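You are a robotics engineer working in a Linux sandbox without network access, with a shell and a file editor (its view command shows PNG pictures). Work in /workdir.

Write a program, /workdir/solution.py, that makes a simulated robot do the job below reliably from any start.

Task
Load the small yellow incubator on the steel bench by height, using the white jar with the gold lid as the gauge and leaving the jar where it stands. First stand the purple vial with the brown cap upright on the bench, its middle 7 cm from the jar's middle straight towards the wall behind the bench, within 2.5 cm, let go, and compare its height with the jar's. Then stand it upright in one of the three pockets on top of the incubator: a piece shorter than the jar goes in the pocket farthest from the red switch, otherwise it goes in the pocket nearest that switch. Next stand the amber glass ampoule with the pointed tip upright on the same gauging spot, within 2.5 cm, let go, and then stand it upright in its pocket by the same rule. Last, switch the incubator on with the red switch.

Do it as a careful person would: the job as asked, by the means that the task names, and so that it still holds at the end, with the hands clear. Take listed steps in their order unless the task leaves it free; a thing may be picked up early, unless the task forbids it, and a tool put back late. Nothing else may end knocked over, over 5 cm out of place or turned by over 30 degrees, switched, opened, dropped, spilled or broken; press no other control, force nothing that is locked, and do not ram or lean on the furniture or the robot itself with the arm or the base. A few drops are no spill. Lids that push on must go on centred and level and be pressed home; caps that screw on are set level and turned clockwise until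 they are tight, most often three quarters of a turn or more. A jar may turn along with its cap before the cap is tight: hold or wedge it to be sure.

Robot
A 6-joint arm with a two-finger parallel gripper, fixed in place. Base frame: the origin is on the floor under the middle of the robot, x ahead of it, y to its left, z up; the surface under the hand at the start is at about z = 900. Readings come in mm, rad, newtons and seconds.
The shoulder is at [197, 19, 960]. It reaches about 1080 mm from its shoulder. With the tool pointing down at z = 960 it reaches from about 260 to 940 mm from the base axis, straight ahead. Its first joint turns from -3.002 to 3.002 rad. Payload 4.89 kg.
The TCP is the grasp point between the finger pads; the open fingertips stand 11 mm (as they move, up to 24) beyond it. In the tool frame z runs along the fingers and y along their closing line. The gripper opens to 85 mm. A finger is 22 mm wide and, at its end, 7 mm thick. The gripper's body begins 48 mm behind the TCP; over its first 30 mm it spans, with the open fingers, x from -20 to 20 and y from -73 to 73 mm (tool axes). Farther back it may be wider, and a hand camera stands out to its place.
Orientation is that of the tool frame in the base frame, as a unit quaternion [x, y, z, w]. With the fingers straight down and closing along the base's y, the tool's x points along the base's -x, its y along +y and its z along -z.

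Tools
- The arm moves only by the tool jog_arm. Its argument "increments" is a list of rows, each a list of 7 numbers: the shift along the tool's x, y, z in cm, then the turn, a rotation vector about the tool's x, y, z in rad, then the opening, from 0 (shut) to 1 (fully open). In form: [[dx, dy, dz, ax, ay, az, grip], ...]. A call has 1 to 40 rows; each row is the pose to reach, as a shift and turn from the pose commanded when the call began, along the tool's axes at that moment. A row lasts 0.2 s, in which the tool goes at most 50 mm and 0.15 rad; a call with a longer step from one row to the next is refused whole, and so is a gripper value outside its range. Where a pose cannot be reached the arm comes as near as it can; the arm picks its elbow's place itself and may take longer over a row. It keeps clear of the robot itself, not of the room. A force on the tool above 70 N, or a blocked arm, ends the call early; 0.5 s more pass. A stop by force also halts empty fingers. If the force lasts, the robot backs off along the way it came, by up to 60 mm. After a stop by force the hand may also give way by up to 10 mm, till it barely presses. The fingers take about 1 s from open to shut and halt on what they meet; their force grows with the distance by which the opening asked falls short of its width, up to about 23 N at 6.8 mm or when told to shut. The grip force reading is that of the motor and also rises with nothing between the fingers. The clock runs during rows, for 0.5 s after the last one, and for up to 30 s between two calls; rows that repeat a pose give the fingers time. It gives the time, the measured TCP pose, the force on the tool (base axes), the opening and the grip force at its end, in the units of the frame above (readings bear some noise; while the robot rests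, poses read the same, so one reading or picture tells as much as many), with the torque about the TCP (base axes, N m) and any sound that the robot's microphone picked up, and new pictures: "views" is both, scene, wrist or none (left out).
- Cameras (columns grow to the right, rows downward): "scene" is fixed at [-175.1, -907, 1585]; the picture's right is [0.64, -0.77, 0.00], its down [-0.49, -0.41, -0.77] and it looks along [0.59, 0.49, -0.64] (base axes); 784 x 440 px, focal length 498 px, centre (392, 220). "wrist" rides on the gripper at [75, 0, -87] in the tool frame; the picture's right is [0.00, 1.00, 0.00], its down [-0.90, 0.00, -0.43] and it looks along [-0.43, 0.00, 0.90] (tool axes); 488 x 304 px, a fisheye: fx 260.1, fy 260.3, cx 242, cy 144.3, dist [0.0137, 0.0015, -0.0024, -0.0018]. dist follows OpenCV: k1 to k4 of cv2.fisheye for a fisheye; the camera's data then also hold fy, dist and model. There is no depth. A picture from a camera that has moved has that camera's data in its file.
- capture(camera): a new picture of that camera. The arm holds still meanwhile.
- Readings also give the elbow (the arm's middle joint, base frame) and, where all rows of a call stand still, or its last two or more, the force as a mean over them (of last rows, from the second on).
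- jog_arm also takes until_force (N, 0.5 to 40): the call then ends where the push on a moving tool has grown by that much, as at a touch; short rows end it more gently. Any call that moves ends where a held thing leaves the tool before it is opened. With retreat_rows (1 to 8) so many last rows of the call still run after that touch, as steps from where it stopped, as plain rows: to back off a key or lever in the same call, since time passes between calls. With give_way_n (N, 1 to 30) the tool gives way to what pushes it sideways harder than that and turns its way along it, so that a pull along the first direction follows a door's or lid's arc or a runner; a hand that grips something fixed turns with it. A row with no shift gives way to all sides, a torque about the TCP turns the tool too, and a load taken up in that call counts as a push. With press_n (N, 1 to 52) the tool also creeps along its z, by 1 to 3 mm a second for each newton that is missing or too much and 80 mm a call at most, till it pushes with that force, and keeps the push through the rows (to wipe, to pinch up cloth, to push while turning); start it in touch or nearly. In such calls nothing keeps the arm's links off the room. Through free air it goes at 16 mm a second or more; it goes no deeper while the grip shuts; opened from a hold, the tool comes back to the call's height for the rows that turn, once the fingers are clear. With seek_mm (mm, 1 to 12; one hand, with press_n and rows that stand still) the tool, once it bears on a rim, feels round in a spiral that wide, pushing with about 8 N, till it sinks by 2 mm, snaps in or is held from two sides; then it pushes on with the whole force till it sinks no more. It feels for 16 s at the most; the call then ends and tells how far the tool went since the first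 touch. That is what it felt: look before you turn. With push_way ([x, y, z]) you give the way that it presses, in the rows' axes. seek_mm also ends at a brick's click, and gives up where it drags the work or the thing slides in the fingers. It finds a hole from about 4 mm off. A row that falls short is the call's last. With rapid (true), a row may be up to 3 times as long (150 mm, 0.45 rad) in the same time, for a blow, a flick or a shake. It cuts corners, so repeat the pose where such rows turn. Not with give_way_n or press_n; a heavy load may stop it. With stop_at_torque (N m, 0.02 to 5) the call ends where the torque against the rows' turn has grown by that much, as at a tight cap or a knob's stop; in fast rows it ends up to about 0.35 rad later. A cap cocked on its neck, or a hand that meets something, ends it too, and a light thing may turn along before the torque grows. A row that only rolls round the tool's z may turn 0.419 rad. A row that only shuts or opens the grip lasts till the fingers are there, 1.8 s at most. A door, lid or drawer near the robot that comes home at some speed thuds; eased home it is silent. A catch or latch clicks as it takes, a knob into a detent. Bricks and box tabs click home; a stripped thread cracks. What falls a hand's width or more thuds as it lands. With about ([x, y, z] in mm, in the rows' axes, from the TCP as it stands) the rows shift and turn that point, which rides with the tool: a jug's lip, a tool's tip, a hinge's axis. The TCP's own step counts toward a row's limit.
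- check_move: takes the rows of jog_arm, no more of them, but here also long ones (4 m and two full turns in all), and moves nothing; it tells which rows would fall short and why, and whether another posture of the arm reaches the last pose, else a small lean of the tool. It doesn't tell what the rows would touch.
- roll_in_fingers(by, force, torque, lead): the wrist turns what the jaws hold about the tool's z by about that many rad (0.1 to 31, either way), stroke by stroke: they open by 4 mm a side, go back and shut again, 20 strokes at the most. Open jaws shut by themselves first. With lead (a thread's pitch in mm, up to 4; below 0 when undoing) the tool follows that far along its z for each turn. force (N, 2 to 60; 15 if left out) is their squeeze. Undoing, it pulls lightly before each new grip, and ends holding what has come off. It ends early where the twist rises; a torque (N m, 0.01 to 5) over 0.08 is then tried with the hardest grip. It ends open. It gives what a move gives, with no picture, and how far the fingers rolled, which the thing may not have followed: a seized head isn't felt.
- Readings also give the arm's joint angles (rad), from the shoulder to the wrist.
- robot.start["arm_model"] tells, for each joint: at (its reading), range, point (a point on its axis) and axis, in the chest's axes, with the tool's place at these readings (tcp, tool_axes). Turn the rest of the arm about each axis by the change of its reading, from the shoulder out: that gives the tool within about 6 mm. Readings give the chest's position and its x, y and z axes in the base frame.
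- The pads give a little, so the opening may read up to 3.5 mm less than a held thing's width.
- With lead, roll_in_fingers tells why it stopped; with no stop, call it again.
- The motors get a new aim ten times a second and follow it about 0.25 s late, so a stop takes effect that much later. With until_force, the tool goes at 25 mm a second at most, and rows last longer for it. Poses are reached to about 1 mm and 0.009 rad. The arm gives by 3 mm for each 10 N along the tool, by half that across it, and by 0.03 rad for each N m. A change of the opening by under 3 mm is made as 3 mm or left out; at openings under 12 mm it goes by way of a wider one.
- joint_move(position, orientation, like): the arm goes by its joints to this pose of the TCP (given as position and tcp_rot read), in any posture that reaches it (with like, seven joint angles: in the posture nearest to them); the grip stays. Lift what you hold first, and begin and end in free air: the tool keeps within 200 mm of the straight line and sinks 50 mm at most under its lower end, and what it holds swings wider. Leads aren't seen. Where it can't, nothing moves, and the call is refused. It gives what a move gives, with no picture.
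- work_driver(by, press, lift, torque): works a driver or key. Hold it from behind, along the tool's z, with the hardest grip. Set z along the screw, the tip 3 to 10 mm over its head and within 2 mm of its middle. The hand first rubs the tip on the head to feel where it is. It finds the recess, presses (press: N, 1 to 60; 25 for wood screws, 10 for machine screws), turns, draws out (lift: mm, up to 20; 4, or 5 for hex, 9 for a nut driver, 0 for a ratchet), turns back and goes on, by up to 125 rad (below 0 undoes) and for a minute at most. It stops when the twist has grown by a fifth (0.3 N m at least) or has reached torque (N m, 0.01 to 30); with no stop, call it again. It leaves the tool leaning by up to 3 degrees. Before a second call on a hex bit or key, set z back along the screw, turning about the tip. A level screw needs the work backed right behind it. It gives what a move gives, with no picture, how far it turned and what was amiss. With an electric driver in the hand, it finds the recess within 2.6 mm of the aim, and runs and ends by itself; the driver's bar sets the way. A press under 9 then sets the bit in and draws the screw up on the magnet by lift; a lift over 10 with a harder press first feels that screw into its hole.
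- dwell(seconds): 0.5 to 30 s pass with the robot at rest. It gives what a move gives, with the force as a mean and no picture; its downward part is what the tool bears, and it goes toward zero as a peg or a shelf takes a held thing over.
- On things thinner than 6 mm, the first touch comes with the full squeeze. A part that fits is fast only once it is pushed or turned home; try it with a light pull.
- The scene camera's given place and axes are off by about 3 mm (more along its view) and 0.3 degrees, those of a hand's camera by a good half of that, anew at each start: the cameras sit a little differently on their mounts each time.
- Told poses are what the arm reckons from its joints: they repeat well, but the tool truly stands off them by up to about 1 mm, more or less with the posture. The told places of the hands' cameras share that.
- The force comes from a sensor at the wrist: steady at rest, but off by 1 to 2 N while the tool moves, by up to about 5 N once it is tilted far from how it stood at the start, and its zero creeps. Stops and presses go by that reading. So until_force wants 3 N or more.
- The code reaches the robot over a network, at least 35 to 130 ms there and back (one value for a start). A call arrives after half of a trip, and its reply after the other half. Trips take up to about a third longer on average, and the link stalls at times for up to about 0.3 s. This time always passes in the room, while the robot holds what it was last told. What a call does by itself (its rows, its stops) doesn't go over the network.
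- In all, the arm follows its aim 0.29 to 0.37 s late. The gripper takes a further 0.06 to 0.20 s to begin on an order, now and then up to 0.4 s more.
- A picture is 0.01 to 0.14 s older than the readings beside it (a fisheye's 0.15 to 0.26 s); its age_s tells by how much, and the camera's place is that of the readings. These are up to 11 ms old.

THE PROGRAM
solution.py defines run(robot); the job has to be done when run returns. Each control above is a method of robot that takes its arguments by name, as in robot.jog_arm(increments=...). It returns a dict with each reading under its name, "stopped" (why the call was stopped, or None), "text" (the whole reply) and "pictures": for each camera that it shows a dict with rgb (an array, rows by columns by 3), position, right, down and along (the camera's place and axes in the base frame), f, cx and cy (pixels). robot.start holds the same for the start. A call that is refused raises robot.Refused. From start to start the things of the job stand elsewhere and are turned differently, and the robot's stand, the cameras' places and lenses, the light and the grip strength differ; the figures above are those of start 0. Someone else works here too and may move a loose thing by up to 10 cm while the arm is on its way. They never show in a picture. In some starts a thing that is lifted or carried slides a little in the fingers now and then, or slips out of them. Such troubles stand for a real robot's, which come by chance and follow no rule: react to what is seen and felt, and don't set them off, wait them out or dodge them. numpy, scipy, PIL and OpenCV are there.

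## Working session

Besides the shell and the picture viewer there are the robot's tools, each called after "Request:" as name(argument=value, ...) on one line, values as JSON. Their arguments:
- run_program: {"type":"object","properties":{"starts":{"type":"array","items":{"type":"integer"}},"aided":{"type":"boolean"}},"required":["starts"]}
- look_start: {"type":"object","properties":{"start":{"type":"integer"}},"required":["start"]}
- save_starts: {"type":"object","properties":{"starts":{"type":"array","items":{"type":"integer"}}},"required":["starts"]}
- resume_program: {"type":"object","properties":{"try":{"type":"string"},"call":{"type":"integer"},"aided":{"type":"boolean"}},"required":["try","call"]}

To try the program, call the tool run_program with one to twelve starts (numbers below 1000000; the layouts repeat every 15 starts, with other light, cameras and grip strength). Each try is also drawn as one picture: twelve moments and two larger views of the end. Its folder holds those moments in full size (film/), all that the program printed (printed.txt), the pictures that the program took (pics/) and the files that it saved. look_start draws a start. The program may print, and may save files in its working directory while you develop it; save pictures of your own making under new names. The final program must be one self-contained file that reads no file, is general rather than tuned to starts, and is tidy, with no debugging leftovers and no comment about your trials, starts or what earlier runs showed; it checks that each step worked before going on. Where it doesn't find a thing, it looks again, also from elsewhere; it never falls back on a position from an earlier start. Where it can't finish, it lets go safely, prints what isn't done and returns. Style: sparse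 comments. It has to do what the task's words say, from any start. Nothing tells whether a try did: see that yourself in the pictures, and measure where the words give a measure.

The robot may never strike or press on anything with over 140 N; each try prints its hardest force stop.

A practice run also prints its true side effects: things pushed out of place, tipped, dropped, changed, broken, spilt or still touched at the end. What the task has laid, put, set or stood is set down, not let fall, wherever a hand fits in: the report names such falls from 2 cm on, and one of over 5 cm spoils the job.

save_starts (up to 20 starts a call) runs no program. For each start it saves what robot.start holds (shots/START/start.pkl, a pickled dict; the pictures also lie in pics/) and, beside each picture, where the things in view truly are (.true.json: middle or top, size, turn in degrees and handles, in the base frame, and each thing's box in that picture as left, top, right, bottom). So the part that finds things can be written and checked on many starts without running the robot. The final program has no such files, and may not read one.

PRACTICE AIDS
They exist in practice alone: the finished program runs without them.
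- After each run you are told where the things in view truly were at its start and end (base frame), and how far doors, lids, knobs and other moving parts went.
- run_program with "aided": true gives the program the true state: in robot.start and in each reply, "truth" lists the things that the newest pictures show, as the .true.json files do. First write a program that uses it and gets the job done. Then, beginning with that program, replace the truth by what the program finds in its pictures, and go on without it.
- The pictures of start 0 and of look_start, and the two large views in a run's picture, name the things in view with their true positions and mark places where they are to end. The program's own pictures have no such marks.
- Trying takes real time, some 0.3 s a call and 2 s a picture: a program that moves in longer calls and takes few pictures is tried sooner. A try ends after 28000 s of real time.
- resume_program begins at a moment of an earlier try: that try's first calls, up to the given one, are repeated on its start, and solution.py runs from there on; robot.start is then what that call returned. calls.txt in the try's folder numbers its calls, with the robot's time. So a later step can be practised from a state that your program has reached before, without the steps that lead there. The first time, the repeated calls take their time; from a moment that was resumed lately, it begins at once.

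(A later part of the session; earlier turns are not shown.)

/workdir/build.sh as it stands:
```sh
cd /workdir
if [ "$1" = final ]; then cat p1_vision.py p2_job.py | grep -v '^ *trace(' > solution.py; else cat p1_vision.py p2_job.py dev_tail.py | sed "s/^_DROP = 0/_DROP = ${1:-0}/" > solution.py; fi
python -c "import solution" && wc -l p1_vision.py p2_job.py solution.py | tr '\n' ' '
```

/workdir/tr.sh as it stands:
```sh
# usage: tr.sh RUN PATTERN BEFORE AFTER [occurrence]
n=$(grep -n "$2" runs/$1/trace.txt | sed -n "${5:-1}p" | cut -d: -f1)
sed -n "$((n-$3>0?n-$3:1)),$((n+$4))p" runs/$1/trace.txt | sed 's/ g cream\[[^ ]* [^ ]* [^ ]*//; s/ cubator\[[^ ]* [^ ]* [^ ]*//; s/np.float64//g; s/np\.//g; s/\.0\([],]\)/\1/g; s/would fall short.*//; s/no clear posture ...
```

View /workdir/v/a.png

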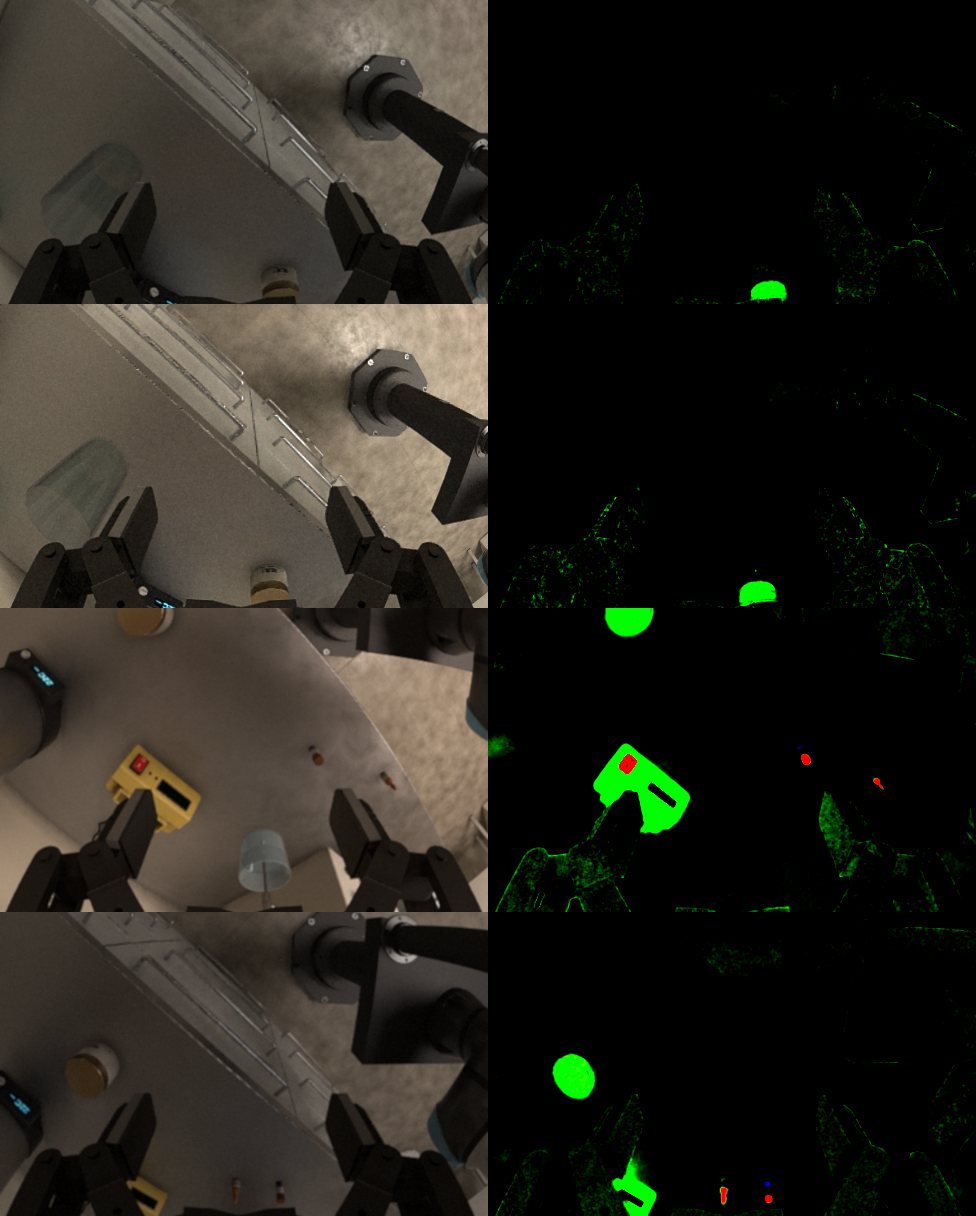

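```bash
cd /workdir && sh build.sh
```

```text
   474 p1_vision.py    711 p2_job.py   1273 solution.py   2458 total 
```

Request:
run_program(starts=[102,272,255,266,228,233,235,232,267,262], aided=true)

```text
start 102: the program ran to its end; ended at 210 s after 161 calls; force stops 0; side effects: none; picture: runs/023_start102/film.png
truly, at the start (base frame, mm): spore test vial middle [273.0, -407.0, 924.0], turned 172.0 degrees; sterilizing bench top top [453.0, -226.0, 900.0], turned -135.0 degrees; test incubator left pocket top [371.0, -690.0, 945.0], turned -135.0 degrees; lifting ampoule middle [98.0, -504.0, 928.0], turned -145.0 degrees; test incubator right pocket top [322.0, -738.0, 945.0], turned -135.0 degrees; test incubator power switch middle [265.0, -703.0, 942.0], turned to -7.0 degrees (shut -7.0, open 7.0); steam sterilizer program dial middle [513.0, -301.0, 1050.0], turned to 0.0 degrees (shut 0.0, open 60.0); steam sterilizer door bolt middle [581.0, -235.0, 1135.0], slid to 0.0 (shut 0.0, open 30.0); steam sterilizer dip tube middle [481.0, -495.0, 1034.0], slid to -0.0 (shut 0.0, open 110.0); steam sterilizer start button middle [521.0, -309.0, 960.0], slid to -0.0 (shut 0.0, open 3.0); sterilizer feed cup middle [481.0, -495.0, 945.0], turned 135.0 degrees; steam sterilizer door middle [679.0, -167.0, 1051.0], turned to 0.0 degrees (shut 0.0, open 105.0); steam sterilizer middle [719.0, -371.0, 1045.0], turned -135.0 degrees
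truly, at the end (base frame, mm): spore test vial middle [371.0, -690.0, 969.0], turned 146.0 degrees; sterilizing bench top top [453.0, -226.0, 900.0], turned -135.0 degrees; test incubator left pocket top [371.0, -690.0, 945.0], turned -135.0 degrees; lifting ampoule middle [322.0, -738.0, 973.0], turned 160.0 degrees; test incubator right pocket top [323.0, -738.0, 945.0], turned -135.0 degrees; test incubator power switch middle [265.0, -703.0, 942.0], turned to 7.0 degrees (shut -7.0, open 7.0); lid of the jar of firming cream middle [35.0, -672.0, 948.0], turned 135.0 degrees; jar of firming cream middle [35.0, -672.0, 925.0], turned 135.0 degrees; test incubator middle [331.0, -698.0, 933.0], turned -135.0 degrees; steam sterilizer dip tube middle [481.0, -495.0, 1034.0], slid to -0.0 (shut 0.0, open 110.0); sterilizer feed cup middle [481.0, -495.0, 945.0], turned 135.0 degrees; water still start button middle [63.0, -908.0, 935.0], slid to -0.0 (shut 0.0, open 3.0); water still lid middle [160.0, -956.0, 1140.0], turned to -0.0 degrees (shut 0.0, open 100.0); steam sterilizer program dial middle [513.0, -301.0, 1050.0], turned to 0.0 degrees (shut 0.0, open 60.0); water still middle [159.0, -951.0, 1005.0], turned -135.0 degrees; steam sterilizer start button middle [521.0, -309.0, 960.0], slid to -0.0 (shut 0.0, open 3.0)
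truly, parts that move: test incubator power switch turns from -7 (shut) to 7 (open) degrees: -7 at the start, -7 to 7 on the way, 7 at the end; steam sterilizer program dial turns from 0 (shut) to 60 (open) degrees: 0 at the start, 0 to 0 on the way, 0 at the end; steam sterilizer door bolt slides from 0 (shut) to 30 (open) mm: 0 at the start, 0 to 0 on the way, 0 at the end; steam sterilizer dip tube slides from 0 (shut) to 110 (open) mm: -0 at the start, -0 to -0 on the way, -0 at the end; steam sterilizer start button slides from 0 (shut) to 3 (open) mm: -0 at the start, -0 to -0 on the way, -0 at the end; steam sterilizer door turns from 0 (shut) to 105 (open) degrees: 0 at the start, 0 to 0 on the way, 0 at the end; sterilizing bench fourth stack top drawer slides from 0 (shut) to 359 (open) mm: 0 at the start, 0 to 0 on the way, 0 at the end; water still lid turns from 0 (shut) to 100 (open) degrees: -0 at the start, -0 to -0 on the way, -0 at the end
>>> The vial measures 48.6 mm, the jar 55.7 mm.
>>> The ampoule measures 56.2 mm, the jar 55.8 mm.
>>> Both pieces are loaded and it is on.

start 272: the program ran to its end; ended at 229 s after 148 calls; force stops 0; side effects: none; picture: runs/023_start272/film.png
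truly, at the start (base frame, mm): spore test vial middle [387.0, -367.0, 924.0], turned 116.0 degrees; sterilizing bench top top [523.0, -226.0, 900.0], turned -135.0 degrees; test incubator left pocket top [441.0, -690.0, 945.0], turned -135.0 degrees; lifting ampoule middle [325.0, -501.0, 928.0], turned 108.0 degrees; test incubator right pocket top [393.0, -738.0, 945.0], turned -135.0 degrees; test incubator power switch middle [335.0, -703.0, 942.0], turned to -7.0 degrees (shut -7.0, open 7.0); steam sterilizer program dial middle [584.0, -301.0, 1050.0], turned to 0.0 degrees (shut 0.0, open 60.0); steam sterilizer dip tube middle [552.0, -495.0, 1034.0], slid to -0.0 (shut 0.0, open 110.0); steam sterilizer door bolt middle [652.0, -235.0, 1135.0], slid to 0.0 (shut 0.0, open 30.0); steam sterilizer start button middle [592.0, -309.0, 960.0], slid to -0.0 (shut 0.0, open 3.0); sterilizer feed cup middle [552.0, -495.0, 945.0], turned 135.0 degrees; steam sterilizer middle [789.0, -371.0, 1045.0], turned -135.0 degrees; steam sterilizer door middle [750.0, -167.0, 1051.0], turned to 0.0 degrees (shut 0.0, open 105.0); test incubator middle [401.0, -698.0, 933.0], turned -135.0 degrees
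truly, at the end (base frame, mm): spore test vial middle [237.0, -451.0, 924.0], turned 91.0 degrees; sterilizing bench top top [523.0, -226.0, 900.0], turned -135.0 degrees; test incubator left pocket top [441.0, -690.0, 945.0], turned -135.0 degrees; lifting ampoule middle [325.0, -501.0, 928.0], turned 108.0 degrees; test incubator right pocket top [393.0, -738.0, 945.0], turned -135.0 degrees; test incubator power switch middle [335.0, -703.0, 942.0], turned to -7.0 degrees (shut -7.0, open 7.0); lid of the jar of firming cream middle [106.0, -672.0, 948.0], turned 135.0 degrees; jar of firming cream middle [106.0, -672.0, 925.0], turned 135.0 degrees; steam sterilizer dip tube middle [552.0, -495.0, 1034.0], slid to -0.0 (shut 0.0, open 110.0); test incubator middle [401.0, -698.0, 933.0], turned -135.0 degrees; sterilizer feed cup middle [552.0, -495.0, 945.0], turned 135.0 degrees; steam sterilizer program dial middle [584.0, -301.0, 1050.0], turned to 0.0 degrees (shut 0.0, open 60.0); sterilizing bench fourth stack top drawer middle [232.0, -636.0, 744.0], slid to 0.0 (shut 0.0, open 359.0); steam sterilizer start button middle [592.0, -309.0, 960.0], slid to -0.0 (shut 0.0, open 3.0)
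truly, parts that move: test incubator power switch turns from -7 (shut) to 7 (open) degrees: -7 at the start, -7 to -7 on the way, -7 at the end; steam sterilizer program dial turns from 0 (shut) to 60 (open) degrees: 0 at the start, 0 to 0 on the way, 0 at the end; steam sterilizer dip tube slides from 0 (shut) to 110 (open) mm: -0 at the start, -0 to -0 on the way, -0 at the end; steam sterilizer door bolt slides from 0 (shut) to 30 (open) mm: 0 at the start, 0 to 0 on the way, 0 at the end; steam sterilizer start button slides from 0 (shut) to 3 (open) mm: -0 at the start, -0 to -0 on the way, -0 at the end; steam sterilizer door turns from 0 (shut) to 105 (open) degrees: 0 at the start, 0 to 0 on the way, 0 at the end; sterilizing bench fourth stack top drawer slides from 0 (shut) to 359 (open) mm: 0 at the start, 0 to 0 on the way, 0 at the end; water still lid turns from 0 (shut) to 100 (open) degrees: -0 at the start, -0 to -0 on the way, -0 at the end
>>> The vial measures 48.2 mm, the jar 55.1 mm.
>>> Setback: the vial met nothing to rest on
>>> Setback: the vial met nothing to rest on
>>> Setback: the vial met nothing to rest on
>>> Setback: the vial met nothing to rest on
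>>> Setback: the vial met nothing to rest on
>>> Setback: the vial met nothing to rest on
>>> Setback: the vial met nothing to rest on
>>> Setback: the vial met nothing to rest on
>>> Setback: the vial met nothing to rest on
>>> Setback: the vial met nothing to rest on
>>> Setback: the vial met nothing to rest on
>>> Setback: the vial met nothing to rest on
>>> Setback: the vial met nothing to rest on
>>> Setback: the vial met nothing to rest on
>>> Setback: the vial met nothing to rest on
>>> Setback: the vial met nothing to rest on
>>> Setback: the vial met nothing to rest on
>>> Setback: the vial met nothing to rest on
>>> Setback: the vial met nothing to rest on
>>> Setback: the vial met nothing to rest on
>>> Not done: loading the vial; gauging the ampoule; loading the ampoule; checking the pockets; switching on; checking the pockets again

start 255: the program ran to its end; ended at 223 s after 162 calls; force stops 0; side effects: none; picture: runs/023_start255/film.png
truly, at the start (base frame, mm): spore test vial middle [333.0, -428.0, 924.0], turned -89.0 degrees; sterilizing bench top top [523.0, -226.0, 900.0], turned -135.0 degrees; test incubator left pocket top [441.0, -690.0, 945.0], turned -135.0 degrees; lifting ampoule middle [513.0, -322.0, 928.0], turned -132.0 degrees; test incubator right pocket top [393.0, -738.0, 945.0], turned -135.0 degrees; test incubator power switch middle [335.0, -703.0, 942.0], turned to -7.0 degrees (shut -7.0, open 7.0); steam sterilizer program dial middle [584.0, -301.0, 1050.0], turned to 0.0 degrees (shut 0.0, open 60.0); steam sterilizer dip tube middle [552.0, -495.0, 1034.0], slid to -0.0 (shut 0.0, open 110.0); steam sterilizer door bolt middle [652.0, -235.0, 1135.0], slid to 0.0 (shut 0.0, open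 30.0); steam sterilizer start button middle [592.0, -309.0, 960.0], slid to -0.0 (shut 0.0, open 3.0); sterilizer feed cup middle [552.0, -495.0, 945.0], turned 135.0 degrees; steam sterilizer middle [789.0, -371.0, 1045.0], turned -135.0 degrees; steam sterilizer door middle [750.0, -167.0, 1051.0], turned to 0.0 degrees (shut 0.0, open 105.0); test incubator middle [401.0, -698.0, 933.0], turned -135.0 degrees
truly, at the end (base frame, mm): spore test vial middle [442.0, -690.0, 969.0], turned -98.0 degrees; sterilizing bench top top [523.0, -226.0, 900.0], turned -135.0 degrees; test incubator left pocket top [441.0, -690.0, 945.0], turned -135.0 degrees; lifting ampoule middle [394.0, -739.0, 973.0], turned -152.0 degrees; test incubator right pocket top [394.0, -739.0, 945.0], turned -135.0 degrees; test incubator power switch middle [336.0, -704.0, 942.0], turned to 7.0 degrees (shut -7.0, open 7.0); lid of the jar of firming cream middle [106.0, -672.0, 948.0], turned 135.0 degrees; jar of firming cream middle [106.0, -672.0, 925.0], turned 135.0 degrees; test incubator middle [402.0, -699.0, 933.0], turned -135.0 degrees; steam sterilizer dip tube middle [552.0, -495.0, 1034.0], slid to -0.0 (shut 0.0, open 110.0); sterilizer feed cup middle [552.0, -495.0, 945.0], turned 135.0 degrees; water still start button middle [133.0, -908.0, 935.0], slid to -0.0 (shut 0.0, open 3.0); water still lid middle [231.0, -956.0, 1140.0], turned to -0.0 degrees (shut 0.0, open 100.0); water still middle [230.0, -951.0, 1005.0], turned -135.0 degrees; steam sterilizer program dial middle [584.0, -301.0, 1050.0], turned to 0.0 degrees (shut 0.0, open 60.0); steam sterilizer start button middle [592.0, -309.0, 960.0], slid to -0.0 (shut 0.0, open 3.0)
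truly, parts that move: test incubator power switch turns from -7 (shut) to 7 (open) degrees: -7 at the start, -7 to 7 on the way, 7 at the end; steam sterilizer program dial turns from 0 (shut) to 60 (open) degrees: 0 at the start, 0 to 0 on the way, 0 at the end; steam sterilizer dip tube slides from 0 (shut) to 110 (open) mm: -0 at the start, -0 to -0 on the way, -0 at the end; steam sterilizer door bolt slides from 0 (shut) to 30 (open) mm: 0 at the start, 0 to 0 on the way, 0 at the end; steam sterilizer start button slides from 0 (shut) to 3 (open) mm: -0 at the start, -0 to -0 on the way, -0 at the end; steam sterilizer door turns from 0 (shut) to 105 (open) degrees: 0 at the start, 0 to 0 on the way, 0 at the end; sterilizing bench fourth stack top drawer slides from 0 (shut) to 359 (open) mm: 0 at the start, 0 to 0 on the way, 0 at the end; water still lid turns from 0 (shut) to 100 (open) degrees: -0 at the start, -0 to -0 on the way, -0 at the end
>>> The vial measures 47.9 mm, the jar 55.0 mm.
>>> The ampoule measures 56.4 mm, the jar 55.2 mm.
>>> Both pieces are loaded and it is on.

start 266: the program ran to its end; ended at 226 s after 170 calls; force stops 0; side effects: none; picture: runs/023_start266/film.png
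truly, at the start (base frame, mm): spore test vial middle [362.0, -286.0, 924.0], turned -144.0 degrees; test incubator left pocket top [406.0, -655.0, 945.0], turned -135.0 degrees; lifting ampoule middle [270.0, -266.0, 928.0], turned -95.0 degrees; test incubator right pocket top [358.0, -703.0, 945.0], turned -135.0 degrees; test incubator power switch middle [300.0, -668.0, 942.0], turned to -7.0 degrees (shut -7.0, open 7.0); lid of the jar of firming cream middle [71.0, -636.0, 948.0], turned 135.0 degrees; jar of firming cream middle [71.0, -636.0, 925.0], turned 135.0 degrees; test incubator middle [366.0, -663.0, 933.0], turned -135.0 degrees
truly, at the end (base frame, mm): spore test vial middle [405.0, -654.0, 969.0], turned -169.0 degrees; sterilizing bench top top [488.0, -191.0, 900.0], turned -135.0 degrees; test incubator left pocket top [406.0, -655.0, 945.0], turned -135.0 degrees; lifting ampoule middle [357.0, -704.0, 973.0], turned -120.0 degrees; test incubator right pocket top [358.0, -703.0, 945.0], turned -135.0 degrees; test incubator power switch middle [300.0, -668.0, 942.0], turned to 7.0 degrees (shut -7.0, open 7.0); lid of the jar of firming cream middle [71.0, -636.0, 948.0], turned 135.0 degrees; jar of firming cream middle [71.0, -636.0, 925.0], turned 135.0 degrees; test incubator middle [366.0, -663.0, 933.0], turned -135.0 degrees; steam sterilizer dip tube middle [516.0, -460.0, 1034.0], slid to -0.0 (shut 0.0, open 110.0); sterilizer feed cup middle [516.0, -460.0, 945.0], turned 135.0 degrees; water still start button middle [98.0, -873.0, 935.0], slid to -0.0 (shut 0.0, open 3.0); water still lid middle [196.0, -920.0, 1140.0], turned to -0.0 degrees (shut 0.0, open 100.0); steam sterilizer program dial middle [548.0, -265.0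, 1050.0], turned to 0.0 degrees (shut 0.0, open 60.0); water still middle [194.0, -916.0, 1005.0], turned -135.0 degrees; steam sterilizer start button middle [556.0, -273.0, 960.0], slid to -0.0 (shut 0.0, open 3.0)
truly, parts that move: test incubator power switch turns from -7 (shut) to 7 (open) degrees: -7 at the start, -7 to 7 on the way, 7 at the end; steam sterilizer dip tube slides from 0 (shut) to 110 (open) mm: -0 at the start, -0 to -0 on the way, -0 at the end; sterilizing bench fourth stack top drawer slides from 0 (shut) to 359 (open) mm: 0 at the start, 0 to 0 on the way, 0 at the end; steam sterilizer program dial turns from 0 (shut) to 60 (open) degrees: 0 at the start, 0 to 0 on the way, 0 at the end; water still lid turns from 0 (shut) to 100 (open) degrees: -0 at the start, -0 to -0 on the way, -0 at the end; water still start button slides from 0 (shut) to 3 (open) mm: -0 at the start, -0 to -0 on the way, -0 at the end; steam sterilizer start button slides from 0 (shut) to 3 (open) mm: -0 at the start, -0 to -0 on the way, -0 at the end; steam sterilizer door bolt slides from 0 (shut) to 30 (open) mm: 0 at the start, 0 to 0 on the way, 0 at the end
>>> The vial measures 47.7 mm, the jar 55.1 mm.
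>>> The ampoule measures 55.8 mm, the jar 55.3 mm.
>>> Both pieces are loaded and it is on.

start 228: the program ran to its end; ended at 213 s after 162 calls; force stops 0; side effects: none; picture: runs/023_start228/film.png
truly, at the start (base frame, mm): spore test vial middle [378.0, -379.0, 924.0], turned 111.0 degrees; sterilizing bench top top [523.0, -226.0, 900.0], turned -135.0 degrees; test incubator left pocket top [441.0, -690.0, 945.0], turned -135.0 degrees; lifting ampoule middle [368.0, -465.0, 928.0], turned -77.0 degrees; test incubator right pocket top [393.0, -738.0, 945.0], turned -135.0 degrees; test incubator power switch middle [335.0, -703.0, 942.0], turned to -7.0 degrees (shut -7.0, open 7.0); lid of the jar of firming cream middle [106.0, -672.0, 948.0], turned 135.0 degrees; jar of firming cream middle [106.0, -672.0, 925.0], turned 135.0 degrees
truly, at the end (base frame, mm): spore test vial middle [442.0, -690.0, 969.0], turned 97.0 degrees; sterilizing bench top top [523.0, -226.0, 900.0], turned -135.0 degrees; test incubator left pocket top [441.0, -690.0, 945.0], turned -135.0 degrees; lifting ampoule middle [393.0, -739.0, 973.0], turned -91.0 degrees; test incubator right pocket top [393.0, -738.0, 945.0], turned -135.0 degrees; test incubator power switch middle [335.0, -703.0, 942.0], turned to 7.0 degrees (shut -7.0, open 7.0); lid of the jar of firming cream middle [106.0, -672.0, 948.0], turned 135.0 degrees; jar of firming cream middle [106.0, -672.0, 925.0], turned 135.0 degrees; test incubator middle [401.0, -698.0, 933.0], turned -135.0 degrees; steam sterilizer dip tube middle [552.0, -495.0, 1034.0], slid to -0.0 (shut 0.0, open 110.0); sterilizer feed cup middle [552.0, -495.0, 945.0], turned 135.0 degrees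; sterilizing bench fourth stack top drawer middle [232.0, -636.0, 744.0], slid to 0.0 (shut 0.0, open 359.0); water still start button middle [133.0, -908.0, 935.0], slid to -0.0 (shut 0.0, open 3.0); steam sterilizer program dial middle [584.0, -301.0, 1050.0], turned to 0.0 degrees (shut 0.0, open 60.0); water still lid middle [231.0, -956.0, 1140.0], turned to -0.0 degrees (shut 0.0, open 100.0); water still middle [230.0, -951.0, 1005.0], turned -135.0 degrees
truly, parts that move: test incubator power switch turns from -7 (shut) to 7 (open) degrees: -7 at the start, -7 to 7 on the way, 7 at the end; steam sterilizer dip tube slides from 0 (shut) to 110 (open) mm: -0 at the start, -0 to -0 on the way, -0 at the end; sterilizing bench fourth stack top drawer slides from 0 (shut) to 359 (open) mm: 0 at the start, 0 to 0 on the way, 0 at the end; steam sterilizer program dial turns from 0 (shut) to 60 (open) degrees: 0 at the start, 0 to 0 on the way, 0 at the end; water still lid turns from 0 (shut) to 100 (open) degrees: -0 at the start, -0 to -0 on the way, -0 at the end; water still start button slides from 0 (shut) to 3 (open) mm: -0 at the start, -0 to -0 on the way, -0 at the end; steam sterilizer start button slides from 0 (shut) to 3 (open) mm: -0 at the start, -0 to -0 on the way, -0 at the end; steam sterilizer door bolt slides from 0 (shut) to 30 (open) mm: 0 at the start, 0 to 0 on the way, 0 at the end
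>>> The vial measures 47.9 mm, the jar 55.1 mm.
>>> The ampoule measures 55.8 mm, the jar 55.2 mm.
>>> Both pieces are loaded and it is on.

start 233: the program ran to its end; ended at 212 s after 163 calls; force stops 0; side effects: none; picture: runs/023_start233/film.png
truly, at the start (base frame, mm): spore test vial middle [328.0, -348.0, 924.0], turned 68.0 degrees; sterilizing bench top top [523.0, -156.0, 900.0], turned -135.0 degrees; test incubator left pocket top [441.0, -619.0, 945.0], turned -135.0 degrees; lifting ampoule middle [383.0, -192.0, 928.0], turned -43.0 degrees; test incubator right pocket top [393.0, -668.0, 945.0], turned -135.0 degrees; test incubator power switch middle [335.0, -632.0, 942.0], turned to -7.0 degrees (shut -7.0, open 7.0); lid of the jar of firming cream middle [106.0, -601.0, 948.0], turned 135.0 degrees; jar of firming cream middle [106.0, -601.0, 925.0], turned 135.0 degrees; test incubator middle [401.0, -628.0, 933.0], turned -135.0 degrees; steam sterilizer dip tube middle [552.0, -424.0, 1034.0], slid to -0.0 (shut 0.0, open 110.0); water still lid middle [231.0, -885.0, 1140.0], turned to -0.0 degrees (shut 0.0, open 100.0); sterilizer feed cup middle [552.0, -424.0, 945.0], turned 135.0 degrees
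truly, at the end (base frame, mm): spore test vial middle [441.0, -619.0, 969.0], turned 44.0 degrees; sterilizing bench top top [523.0, -156.0, 900.0], turned -135.0 degrees; test incubator left pocket top [441.0, -619.0, 945.0], turned -135.0 degrees; lifting ampoule middle [393.0, -668.0, 973.0], turned -69.0 degrees; test incubator right pocket top [393.0, -668.0, 945.0], turned -135.0 degrees; test incubator power switch middle [336.0, -633.0, 942.0], turned to 7.0 degrees (shut -7.0, open 7.0); lid of the jar of firming cream middle [106.0, -601.0, 948.0], turned 135.0 degrees; jar of firming cream middle [106.0, -601.0, 925.0], turned 135.0 degrees; test incubator middle [401.0, -628.0, 933.0], turned -135.0 degrees; steam sterilizer dip tube middle [552.0, -424.0, 1034.0], slid to -0.0 (shut 0.0, open 110.0); sterilizer feed cup middle [552.0, -424.0, 945.0], turned 135.0 degrees; sterilizing bench fourth stack top drawer middle [232.0, -565.0, 744.0], slid to 0.0 (shut 0.0, open 359.0); water still start button middle [133.0, -838.0, 935.0], slid to -0.0 (shut 0.0, open 3.0); water still lid middle [231.0, -885.0, 1140.0], turned to -0.0 degrees (shut 0.0, open 100.0); water still middle [230.0, -880.0, 1005.0], turned -135.0 degrees; steam sterilizer start button middle [592.0, -238.0, 960.0], slid to -0.0 (shut 0.0, open 3.0)
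truly, parts that move: test incubator power switch turns from -7 (shut) to 7 (open) degrees: -7 at the start, -7 to 7 on the way, 7 at the end; steam sterilizer dip tube slides from 0 (shut) to 110 (open) mm: -0 at the start, -0 to -0 on the way, -0 at the end; water still lid turns from 0 (shut) to 100 (open) degrees: -0 at the start, -0 to -0 on the way, -0 at the end; sterilizing bench fourth stack top drawer slides from 0 (shut) to 359 (open) mm: 0 at the start, 0 to 0 on the way, 0 at the end; steam sterilizer program dial turns from 0 (shut) to 60 (open) degrees: 0 at the start, 0 to 0 on the way, 0 at the end; water still start button slides from 0 (shut) to 3 (open) mm: -0 at the start, -0 to -0 on the way, -0 at the end; steam sterilizer start button slides from 0 (shut) to 3 (open) mm: -0 at the start, -0 to -0 on the way, -0 at the end; steam sterilizer door bolt slides from 0 (shut) to 30 (open) mm: 0 at the start, 0 to 0 on the way, 0 at the end
>>> The vial measures 47.7 mm, the jar 55.6 mm.
>>> The ampoule measures 55.4 mm, the jar 55.7 mm.
>>> Both pieces are loaded and it is on.

start 235: the program ran to its end; ended at 212 s after 162 calls; force stops 0; side effects: none; picture: runs/023_start235/film.png
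truly, at the start (base frame, mm): spore test vial middle [267.0, -369.0, 924.0], turned 164.0 degrees; test incubator left pocket top [406.0, -655.0, 945.0], turned -135.0 degrees; lifting ampoule middle [317.0, -387.0, 928.0], turned -52.0 degrees; test incubator right pocket top [358.0, -703.0, 945.0], turned -135.0 degrees; test incubator power switch middle [300.0, -668.0, 942.0], turned to -7.0 degrees (shut -7.0, open 7.0); lid of the jar of firming cream middle [71.0, -636.0, 948.0], turned 135.0 degrees; jar of firming cream middle [71.0, -636.0, 925.0], turned 135.0 degrees; glass beaker middle [-163.0, -884.0, 965.0], turned 135.0 degrees; water still start button middle [98.0, -873.0, 935.0], slid to -0.0 (shut 0.0, open 3.0); water still lid middle [196.0, -920.0, 1140.0], turned to -0.0 degrees (shut 0.0, open 100.0)
truly, at the end (base frame, mm): spore test vial middle [406.0, -655.0, 969.0], turned 130.0 degrees; sterilizing bench top top [488.0, -191.0, 900.0], turned -135.0 degrees; test incubator left pocket top [406.0, -655.0, 945.0], turned -135.0 degrees; lifting ampoule middle [357.0, -703.0, 973.0], turned -88.0 degrees; test incubator right pocket top [358.0, -703.0, 945.0], turned -135.0 degrees; test incubator power switch middle [300.0, -668.0, 942.0], turned to 7.0 degrees (shut -7.0, open 7.0); lid of the jar of firming cream middle [71.0, -636.0, 948.0], turned 135.0 degrees; jar of firming cream middle [71.0, -636.0, 925.0], turned 135.0 degrees; test incubator middle [366.0, -663.0, 933.0], turned -135.0 degrees; steam sterilizer dip tube middle [516.0, -460.0, 1034.0], slid to -0.0 (shut 0.0, open 110.0); sterilizer feed cup middle [516.0, -460.0, 945.0], turned 135.0 degrees; sterilizing bench fourth stack top drawer middle [196.0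, -601.0, 744.0], slid to 0.0 (shut 0.0, open 359.0); water still start button middle [98.0, -873.0, 935.0], slid to -0.0 (shut 0.0, open 3.0); water still lid middle [196.0, -920.0, 1140.0], turned to -0.0 degrees (shut 0.0, open 100.0); water still middle [194.0, -916.0, 1005.0], turned -135.0 degrees; steam sterilizer start button middle [556.0, -273.0, 960.0], slid to -0.0 (shut 0.0, open 3.0)
truly, parts that move: test incubator power switch turns from -7 (shut) to 7 (open) degrees: -7 at the start, -7 to 7 on the way, 7 at the end; water still start button slides from 0 (shut) to 3 (open) mm: -0 at the start, -0 to -0 on the way, -0 at the end; water still lid turns from 0 (shut) to 100 (open) degrees: -0 at the start, -0 to -0 on the way, -0 at the end; steam sterilizer dip tube slides from 0 (shut) to 110 (open) mm: -0 at the start, -0 to -0 on the way, -0 at the end; sterilizing bench fourth stack top drawer slides from 0 (shut) to 359 (open) mm: 0 at the start, 0 to 0 on the way, 0 at the end; steam sterilizer program dial turns from 0 (shut) to 60 (open) degrees: 0 at the start, 0 to 0 on the way, 0 at the end; steam sterilizer start button slides from 0 (shut) to 3 (open) mm: -0 at the start, -0 to -0 on the way, -0 at the end; steam sterilizer door bolt slides from 0 (shut) to 30 (open) mm: 0 at the start, 0 to 0 on the way, 0 at the end
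>>> The vial measures 48.1 mm, the jar 55.6 mm.
>>> The ampoule measures 56.1 mm, the jar 55.6 mm.
>>> Both pieces are loaded and it is on.

start 232: the program ran to its end; ended at 307 s after 224 calls; force stops 0; side effects: none; picture: runs/023_start232/film.png
truly, at the start (base frame, mm): spore test vial middle [319.0, -414.0, 924.0], turned 53.0 degrees; sterilizing bench top top [523.0, -226.0, 900.0], turned -135.0 degrees; test incubator left pocket top [441.0, -690.0, 945.0], turned -135.0 degrees; lifting ampoule middle [435.0, -400.0, 928.0], turned -113.0 degrees; test incubator right pocket top [393.0, -738.0, 945.0], turned -135.0 degrees; test incubator power switch middle [335.0, -703.0, 942.0], turned to -7.0 degrees (shut -7.0, open 7.0); steam sterilizer door bolt middle [652.0, -235.0, 1135.0], slid to 0.0 (shut 0.0, open 30.0); steam sterilizer program dial middle [584.0, -301.0, 1050.0], turned to 0.0 degrees (shut 0.0, open 60.0); steam sterilizer start button middle [592.0, -309.0, 960.0], slid to -0.0 (shut 0.0, open 3.0); steam sterilizer door middle [750.0, -167.0, 1051.0], turned to 0.0 degrees (shut 0.0, open 105.0); steam sterilizer dip tube middle [552.0, -495.0, 1034.0], slid to -0.0 (shut 0.0, open 110.0); steam sterilizer middle [789.0, -371.0, 1045.0], turned -135.0 degrees; sterilizer feed cup middle [552.0, -495.0, 945.0], turned 135.0 degrees
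truly, at the end (base frame, mm): spore test vial middle [441.0, -689.0, 969.0], turned -55.0 degrees; sterilizing bench top top [523.0, -226.0, 900.0], turned -135.0 degrees; test incubator left pocket top [441.0, -690.0, 945.0], turned -135.0 degrees; lifting ampoule middle [393.0, -739.0, 973.0], turned -138.0 degrees; test incubator right pocket top [393.0, -738.0, 945.0], turned -135.0 degrees; test incubator power switch middle [335.0, -703.0, 942.0], turned to 7.0 degrees (shut -7.0, open 7.0); lid of the jar of firming cream middle [106.0, -672.0, 948.0], turned 135.0 degrees; jar of firming cream middle [106.0, -672.0, 925.0], turned 135.0 degrees; test incubator middle [401.0, -698.0, 933.0], turned -135.0 degrees; steam sterilizer dip tube middle [552.0, -495.0, 1034.0], slid to -0.0 (shut 0.0, open 110.0); sterilizer feed cup middle [552.0, -495.0, 945.0], turned 135.0 degrees; sterilizing bench fourth stack top drawer middle [232.0, -636.0, 744.0], slid to 0.0 (shut 0.0, open 359.0); water still start button middle [133.0, -908.0, 935.0], slid to -0.0 (shut 0.0, open 3.0); steam sterilizer program dial middle [584.0, -301.0, 1050.0], turned to 0.0 degrees (shut 0.0, open 60.0); water still lid middle [231.0, -956.0, 1140.0], turned to -0.0 degrees (shut 0.0, open 100.0); water still middle [230.0, -951.0, 1005.0], turned -135.0 degrees
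truly, parts that move: test incubator power switch turns from -7 (shut) to 7 (open) degrees: -7 at the start, -7 to 7 on the way, 7 at the end; steam sterilizer door bolt slides from 0 (shut) to 30 (open) mm: 0 at the start, 0 to 0 on the way, 0 at the end; steam sterilizer program dial turns from 0 (shut) to 60 (open) degrees: 0 at the start, 0 to 0 on the way, 0 at the end; steam sterilizer start button slides from 0 (shut) to 3 (open) mm: -0 at the start, -0 to -0 on the way, -0 at the end; steam sterilizer door turns from 0 (shut) to 105 (open) degrees: 0 at the start, 0 to 0 on the way, 0 at the end; steam sterilizer dip tube slides from 0 (shut) to 110 (open) mm: -0 at the start, -0 to -0 on the way, -0 at the end; sterilizing bench fourth stack top drawer slides from 0 (shut) to 359 (open) mm: 0 at the start, 0 to 0 on the way, 0 at the end; water still lid turns from 0 (shut) to 100 (open) degrees: -0 at the start, -0 to -0 on the way, -0 at the end
>>> Setback: stopped in row 4: the held thing left the tool
>>> The vial measures 47.7 mm, the jar 55.2 mm.
>>> The ampoule measures 56.0 mm, the jar 55.5 mm.
>>> Both pieces are loaded and it is on.

start 267: the program ran to its end; ended at 209 s after 169 calls; force stops 0; side effects: none; picture: runs/023_start267/film.png
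truly, at the start (base frame, mm): spore test vial middle [273.0, -407.0, 924.0], turned 172.0 degrees; test incubator left pocket top [371.0, -690.0, 945.0], turned -135.0 degrees; lifting ampoule middle [98.0, -504.0, 928.0], turned -145.0 degrees; test incubator right pocket top [322.0, -738.0, 945.0], turned -135.0 degrees; test incubator power switch middle [265.0, -703.0, 942.0], turned to -7.0 degrees (shut -7.0, open 7.0); lid of the jar of firming cream middle [35.0, -672.0, 948.0], turned 135.0 degrees; jar of firming cream middle [35.0, -672.0, 925.0], turned 135.0 degrees
truly, at the end (base frame, mm): spore test vial middle [370.0, -690.0, 969.0], turned 166.0 degrees; sterilizing bench top top [453.0, -226.0, 900.0], turned -135.0 degrees; test incubator left pocket top [370.0, -690.0, 945.0], turned -135.0 degrees; lifting ampoule middle [322.0, -738.0, 973.0], turned 170.0 degrees; test incubator right pocket top [323.0, -738.0, 945.0], turned -135.0 degrees; test incubator power switch middle [265.0, -704.0, 942.0], turned to 7.0 degrees (shut -7.0, open 7.0); lid of the jar of firming cream middle [35.0, -672.0, 948.0], turned 135.0 degrees; jar of firming cream middle [35.0, -672.0, 925.0], turned 135.0 degrees; test incubator middle [331.0, -698.0, 933.0], turned -135.0 degrees; steam sterilizer dip tube middle [481.0, -495.0, 1034.0], slid to -0.0 (shut 0.0, open 110.0); sterilizer feed cup middle [481.0, -495.0, 945.0], turned 135.0 degrees; water still start button middle [63.0, -908.0, 935.0], slid to -0.0 (shut 0.0, open 3.0); water still lid middle [160.0, -956.0, 1140.0], turned to -0.0 degrees (shut 0.0, open 100.0); water still middle [159.0, -951.0, 1005.0], turned -135.0 degrees; steam sterilizer start button middle [521.0, -309.0,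 960.0], slid to -0.0 (shut 0.0, open 3.0); test incubator cord middle [458.0, -852.0, 920.0]
truly, parts that move: test incubator power switch turns from -7 (shut) to 7 (open) degrees: -7 at the start, -7 to 7 on the way, 7 at the end; steam sterilizer dip tube slides from 0 (shut) to 110 (open) mm: -0 at the start, -0 to -0 on the way, -0 at the end; sterilizing bench fourth stack top drawer slides from 0 (shut) to 359 (open) mm: 0 at the start, 0 to 0 on the way, 0 at the end; steam sterilizer program dial turns from 0 (shut) to 60 (open) degrees: 0 at the start, 0 to 0 on the way, 0 at the end; water still lid turns from 0 (shut) to 100 (open) degrees: -0 at the start, -0 to -0 on the way, -0 at the end; water still start button slides from 0 (shut) to 3 (open) mm: -0 at the start, -0 to -0 on the way, -0 at the end; steam sterilizer start button slides from 0 (shut) to 3 (open) mm: -0 at the start, -0 to -0 on the way, -0 at the end; steam sterilizer door bolt slides from 0 (shut) to 30 (open) mm: 0 at the start, 0 to 0 on the way, 0 at the end
>>> The vial measures 47.6 mm, the jar 55.6 mm.
>>> The ampoule measures 55.5 mm, the jar 55.5 mm.
>>> Both pieces are loaded and it is on.

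start 262: the program ran to its end; ended at 213 s after 163 calls; force stops 0; side effects: none; picture: runs/023_start262/film.png
truly, at the start (base frame, mm): spore test vial middle [319.0, -414.0, 924.0], turned 53.0 degrees; sterilizing bench top top [523.0, -226.0, 900.0], turned -135.0 degrees; test incubator left pocket top [441.0, -690.0, 945.0], turned -135.0 degrees; lifting ampoule middle [435.0, -400.0, 928.0], turned -113.0 degrees; test incubator right pocket top [393.0, -738.0, 945.0], turned -135.0 degrees; test incubator power switch middle [335.0, -703.0, 942.0], turned to -7.0 degrees (shut -7.0, open 7.0); steam sterilizer dip tube middle [552.0, -495.0, 1034.0], slid to -0.0 (shut 0.0, open 110.0); sterilizer feed cup middle [552.0, -495.0, 945.0], turned 135.0 degrees; test incubator middle [401.0, -698.0, 933.0], turned -135.0 degrees; lid of the jar of firming cream middle [106.0, -672.0, 948.0], turned 135.0 degrees; jar of firming cream middle [106.0, -672.0, 925.0], turned 135.0 degrees; steam sterilizer door bolt middle [652.0, -235.0, 1135.0], slid to 0.0 (shut 0.0, open 30.0)
truly, at the end (base frame, mm): spore test vial middle [441.0, -689.0, 969.0], turned 29.0 degrees; sterilizing bench top top [523.0, -226.0, 900.0], turned -135.0 degrees; test incubator left pocket top [441.0, -690.0, 945.0], turned -135.0 degrees; lifting ampoule middle [392.0, -738.0, 973.0], turned -126.0 degrees; test incubator right pocket top [393.0, -738.0, 945.0], turned -135.0 degrees; test incubator power switch middle [336.0, -703.0, 942.0], turned to 7.0 degrees (shut -7.0, open 7.0); lid of the jar of firming cream middle [106.0, -672.0, 948.0], turned 135.0 degrees; jar of firming cream middle [106.0, -672.0, 925.0], turned 135.0 degrees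; test incubator middle [401.0, -698.0, 933.0], turned -135.0 degrees; steam sterilizer dip tube middle [552.0, -495.0, 1034.0], slid to -0.0 (shut 0.0, open 110.0); sterilizer feed cup middle [552.0, -495.0, 945.0], turned 135.0 degrees; water still start button middle [133.0, -908.0, 935.0], slid to -0.0 (shut 0.0, open 3.0); water still lid middle [231.0, -956.0, 1140.0], turned to -0.0 degrees (shut 0.0, open 100.0); water still middle [230.0, -951.0, 1005.0], turned -135.0 degrees; steam sterilizer start button middle [592.0, -309.0, 960.0], slid to -0.0 (shut 0.0, open 3.0); test incubator cord middle [529.0, -852.0, 920.0]
truly, parts that move: test incubator power switch turns from -7 (shut) to 7 (open) degrees: -7 at the start, -7 to 7 on the way, 7 at the end; steam sterilizer dip tube slides from 0 (shut) to 110 (open) mm: -0 at the start, -0 to -0 on the way, -0 at the end; steam sterilizer door bolt slides from 0 (shut) to 30 (open) mm: 0 at the start, 0 to 0 on the way, 0 at the end; sterilizing bench fourth stack top drawer slides from 0 (shut) to 359 (open) mm: 0 at the start, 0 to 0 on the way, 0 at the end; steam sterilizer program dial turns from 0 (shut) to 60 (open) degrees: 0 at the start, 0 to 0 on the way, 0 at the end; water still lid turns from 0 (shut) to 100 (open) degrees: -0 at the start, -0 to -0 on the way, -0 at the end; water still start button slides from 0 (shut) to 3 (open) mm: -0 at the start, -0 to -0 on the way, -0 at the end; steam sterilizer start button slides from 0 (shut) to 3 (open) mm: -0 at the start, -0 to -0 on the way, -0 at the end
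>>> The vial measures 47.7 mm, the jar 55.2 mm.
>>> The ampoule measures 55.2 mm, the jar 55.1 mm.
>>> Both pieces are loaded and it is on.
```

```bash
cd /workdir; sh tr.sh 023_start272 "met nothing" 45 24; echo ....; grep -n "touch_down" runs/023_start272/trace.txt | cut -c1-200 | head -30; tail -8 runs/023_start272/trace.txt | cut -c1-200
```

```text
c58 t78 load/pick/take [153.4, -719.6, 950.7] F[-0.8, -0.5, 0.7] gap 42.3 0.0  
c59 pic24 load/pick/take/confirm st vial[154, -721, 924]/0 ampoule[325, -501, 928]/0
   confirm [ 155.4 -722.7  924. ] 0.72
c60 t80 load/pick/take [153, -719.6, 950.2] F[-0.2, -0.9, 0.9] gap 16.8 31.9  
c61 pic25 load/pick/take/check_hold st vial[154, -721, 924]/1 ampoule[325, -501, 928]/0
   hold [ 0.2 -1.3  1.1] 0.68
   leg [ 188. -730.  900.] 35 22.0
c62 t82 load/insert/carry [153, -719.3, 973.2] F[0.4, -0.8, -0.1] gap 16.8 32.2  
c63 pic26 load/insert/carry/check_hold st vial[154, -721, 947]/1 ampoule[325, -501, 928]/0
   hold [-0.1  0.8 -0.6] 0.85
c64 t84 load/insert/carry [185.7, -726.5, 972.4] F[-1.2, 0.4, 0] gap 16.8 31.5  
c65 pic27 load/insert/carry/check_hold st vial[187, -728, 947]/0 ampoule[325, -501, 928]/0
   hold [0.  0.1 0.1] 0.82
   sighting jar [ 281. -683.  900.] 0.42
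   sighting jar [ 106. -671.  900.] 0.31
   sighting incubator [ 418. -716.  900.] 0.38
   pieces []
   leg [ 281. -613.  900.] 65 22.0
c66 t88 load/insert/carry [277.6, -611, 972.9] F[-0.8, -0.1, 0.7] gap 16.8 31.4  
c67 pic28 load/insert/carry/check_hold st vial[276, -609, 941]/8 ampoule[325, -501, 928]/0
   hold [ 1.9 -0.1 13.1] 0.83
   sighting jar [ 330. -661.  900.] 0.01
   sighting incubator [ 371. -729.  900.] 0.24
   pieces [('ampoule', [326, -501, 928], 1, 0.83)]
   leg [ 354. -602.  900.] 54 22.0
c68 t91 load/insert/carry [277.4, -611.1, 985.7] F[-0.4, 0.1, -0.1] gap 16.8 31.9  
c69 pic29 load/insert/carry/check_hold st vial[276, -609, 954]/8 ampoule[325, -501, 928]/0
   hold [-0.  0. -0.] 0.84
c70 t93 load/insert/carry [350.7, -599.1, 986.3] F[-0.6, -0.2, 0.9] gap 16.8 31.8  
c71 pic30 load/insert/carry/check_hold st vial[349, -597, 954]/8 ampoule[325, -501, 928]/0
   hold [0.1 0.  0.4] 0.83
   sighting jar [ 355. -663.  900.] 0.06
   sighting jar [ 437. -686.  900.] 0.0
   sighting incubator [ 428. -699.  900.] 0.33
   pieces [('ampoule', [324, -500, 928], 1, 0.43)]
c72 t96 load/insert [351.1, -599.3, 1042.6] F[0, 0, 0.3] gap 16.8 31.9  
c73 pic31 load/insert/check_hold st vial[349, -597, 1010]/8 ampoule[325, -501, 928]/0
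   hold [-0.  -0.1 -0.2] 0.83
c74 t99 load/insert [439.4, -687.8, 1041.8] F[-1, 1.1, 0.6] gap 16.8 32.0  
c75 pic32 load/insert/check_hold st vial[438, -686, 1010]/8 ampoule[325, -501, 928]/0
   hold [ 0.1 -0.1  0.4] 0.8
   stays incubator [ 418.1 -714.8  900. ] 0.97
c76 t101 load/insert [439.2, -687.7, 1037.7] F[-0.5, -0.1, 0.6] gap 16.8 31.7  
   aim [ 442.1 -690.7  945. ]
c77 t106 load/insert/touch_down [440.3, -688.7, 1003.6] F[0.9, -1.5, 0.9] gap 16.8 31.8  
>>> Setback: the vial met nothing to rest on
   leg [ 480. -536.  900.] 1 78.0
c78 t108 recover/put_aside/carry [439.9, -688, 1042.4] F[0, -0.5, -0.2] gap 16.8 32.1  
c79 pic33 recover/put_aside/carry/check_hold st vial[438, -686, 1010]/8 ampoule[325, -501, 928]/0
   hold [0.  0.  0.1] 0.8
c80 t111 recover/put_aside/carry [478.1, -533.1, 1042.1] F[-1, 0.1, -0.3] gap 16.8 31.6  
c81 pic34 recover/put_aside/carry/check_hold st vial[476, -531, 1010]/8 ampoule[325, -501, 928]/0
   hold [-0.  -0.  -0.2] 0.85
   sighting incubator [ 418. -716.  900.] 0.95
   pieces []
   leg [ 355. -436.  900.] 59 22.0
c82 t114 recover/put_aside/carry [478.1, -533.5, 986.5] F[-0.9, 0.1, 1.1] gap 16.8 31.4  
c83 pic35 recover/put_aside/carry/check_hold st vial[476, -532, 954]/8 ampoule[325, -501, 928]/0
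   hold [-0.   0.3 -0.3] 0.84
c84 t117 recover/put_aside/carry [352.5, -433.4, 985.6] F[0, 0, 0] gap 16.8 31.5  
c85 pic36 recover/put_aside/carry/check_hold st vial[351, -431, 953]/8 ampoule[325, -501, 928]/0
   hold [0.  0.1 0.3] 0.84
   sighting jar [ 347. -573.  900.] 0.01
   pieces [('ampoule', [325, -503, 928], 1, 0.86)]
   leg [ 238. -453.  900.] 53 22.0
c86 t120 recover/put_aside/carry [235.9, -450.6, 986.2] F[-0.2, 0.3, 0.4] gap 16.8 31.6  
c87 pic37 recover/put_aside/carry/check_hold st vial[234, -449, 954]/8 ampoule[325, -501, 928]/0
   hold [0.1 0.1 0.5] 0.84
   pieces []
c88 t122 recover/put_aside/set_down [235.1, -451.1, 980.8] F[-0.9, 0.2, 0.4] gap 16.8 31.7  
....
86:c45 t60 gauge/set_down/touch_down [152.4, -717.2, 948.5] F[0.5, -0.2, 0.7] gap 16.8 32.0 stopped in row 11: the force on the tool changed by as much as was asked; the commanded pose now lies on the
149:c77 t106 load/insert/touch_down [440.3, -688.7, 1003.6] F[0.9, -1.5, 0.9] gap 16.8 31.8  
177:c90 t125 recover/put_aside/set_down/touch_down [235.8, -450.7, 958.9] F[-1.0, -0.2, 0.8] gap 16.8 32.0  
182:c93 t131 recover/put_aside/set_down/touch_down [236.4, -450.4, 959.4] F[-0.2, 0.6, 0.2] gap 16.8 31.9  
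187:c96 t136 recover/put_aside/set_down/touch_down [235.7, -450.6, 959.0] F[-0.4, -0.6, -0.2] gap 16.8 32.4  
192:c99 t141 recover/put_aside/set_down/touch_down [235.6, -450.9, 958.7] F[-0.3, -0.1, 0.8] gap 16.8 31.2  
197:c102 t147 recover/put_aside/set_down/touch_down [235.8, -450.7, 958.9] F[-0.7, -0.5, 0.0] gap 16.8 32.0  
202:c105 t152 recover/put_aside/set_down/touch_down [236.5, -450.5, 958.7] F[0.0, 0.4, 0.4] gap 16.8 31.4  
207:c108 t158 recover/put_aside/set_down/touch_down [235.9, -450.0, 958.5] F[-0.5, -0.1, 0.7] gap 16.8 31.7  
212:c111 t163 recover/put_aside/set_down/touch_down [236.7, -450.0, 959.3] F[-0.2, -0.8, 0.7] gap 16.8 32.1  
217:c114 t168 recover/put_aside/set_down/touch_down [236.3, -450.1, 958.3] F[-0.3, 0.1, 0.8] gap 16.8 32.4  
222:c117 t174 withdraw/recover/put_aside/set_down/touch_down [235.5, -450.4, 959.3] F[-0.3, 0.5, 0.0] gap 16.8 31.3  
227:c120 t179 withdraw/recover/put_aside/set_down/touch_down [236.0, -450.4, 959.2] F[-0.5, 0.1, 0.4] gap 16.8 32.7  
232:c123 t184 withdraw/recover/put_aside/set_down/touch_down [235.9, -450.5, 959.2] F[-0.5, 0.2, 0.2] gap 16.8 31.3  
237:c126 t190 withdraw/recover/put_aside/set_down/touch_down [236.4, -450.0, 958.3] F[-0.2, -0.6, 0.6] gap 16.8 31.8  
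242:c129 t196 withdraw/recover/put_aside/set_down/touch_down [237.0, -450.1, 958.7] F[-0.7, 0.1, 0.5] gap 16.8 31.2  
247:c132 t201 withdraw/recover/put_aside/set_down/touch_down [235.9, -450.5, 959.1] F[-0.3, -0.1, -0.2] gap 16.8 31.9  
252:c135 t206 withdraw/recover/put_aside/set_down/touch_down [235.8, -450.2, 958.6] F[-0.8, 0.1, 1.2] gap 16.8 31.9  
257:c138 t212 withdraw/recover/put_aside/set_down/touch_down [236.5, -450.7, 958.6] F[-0.1, 0.3, 0.5] gap 16.8 31.9  
262:c141 t217 withdraw/recover/put_aside/set_down/touch_down [236.6, -450.8, 958.6] F[0.2, 0.1, -0.2] gap 16.8 31.9  
267:c144 t223 withdraw/recover/put_aside/set_down/touch_down [237.1, -450.1, 959.0] F[0.0, 0.1, 0.2] gap 16.8 32.0  
   hold [ 0.  -0.3  0.3] 0.84
c144 t223 withdraw/recover/put_aside/set_down/touch_down [237.1, -450.1, 959.0] F[0.0, 0.1, 0.2] gap 16.8 32.0  
>>> Setback: the vial met nothing to rest on
c145 t224 withdraw [237.1, -450.1, 959.0] F[0.0, -0.1, 0.3] gap 16.8 31.4  
c146 t226 withdraw [237.1, -450.1, 959.0] F[-0.4, 0.0, 0.5] gap 34.5 0.0  
c147 t228 withdraw [237.1, -449.7, 1073.4] F[-0.1, -0.4, -0.1] gap 34.5 0.1  
c148 t229 withdraw [237.1, -449.7, 1073.3] F[-0.2, 0.1, -0.2] gap 34.5 0.0  
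>>> Not done: loading the vial; gauging the ampoule; loading the ampoule; checking the pockets; switching on; checking the pockets again
```

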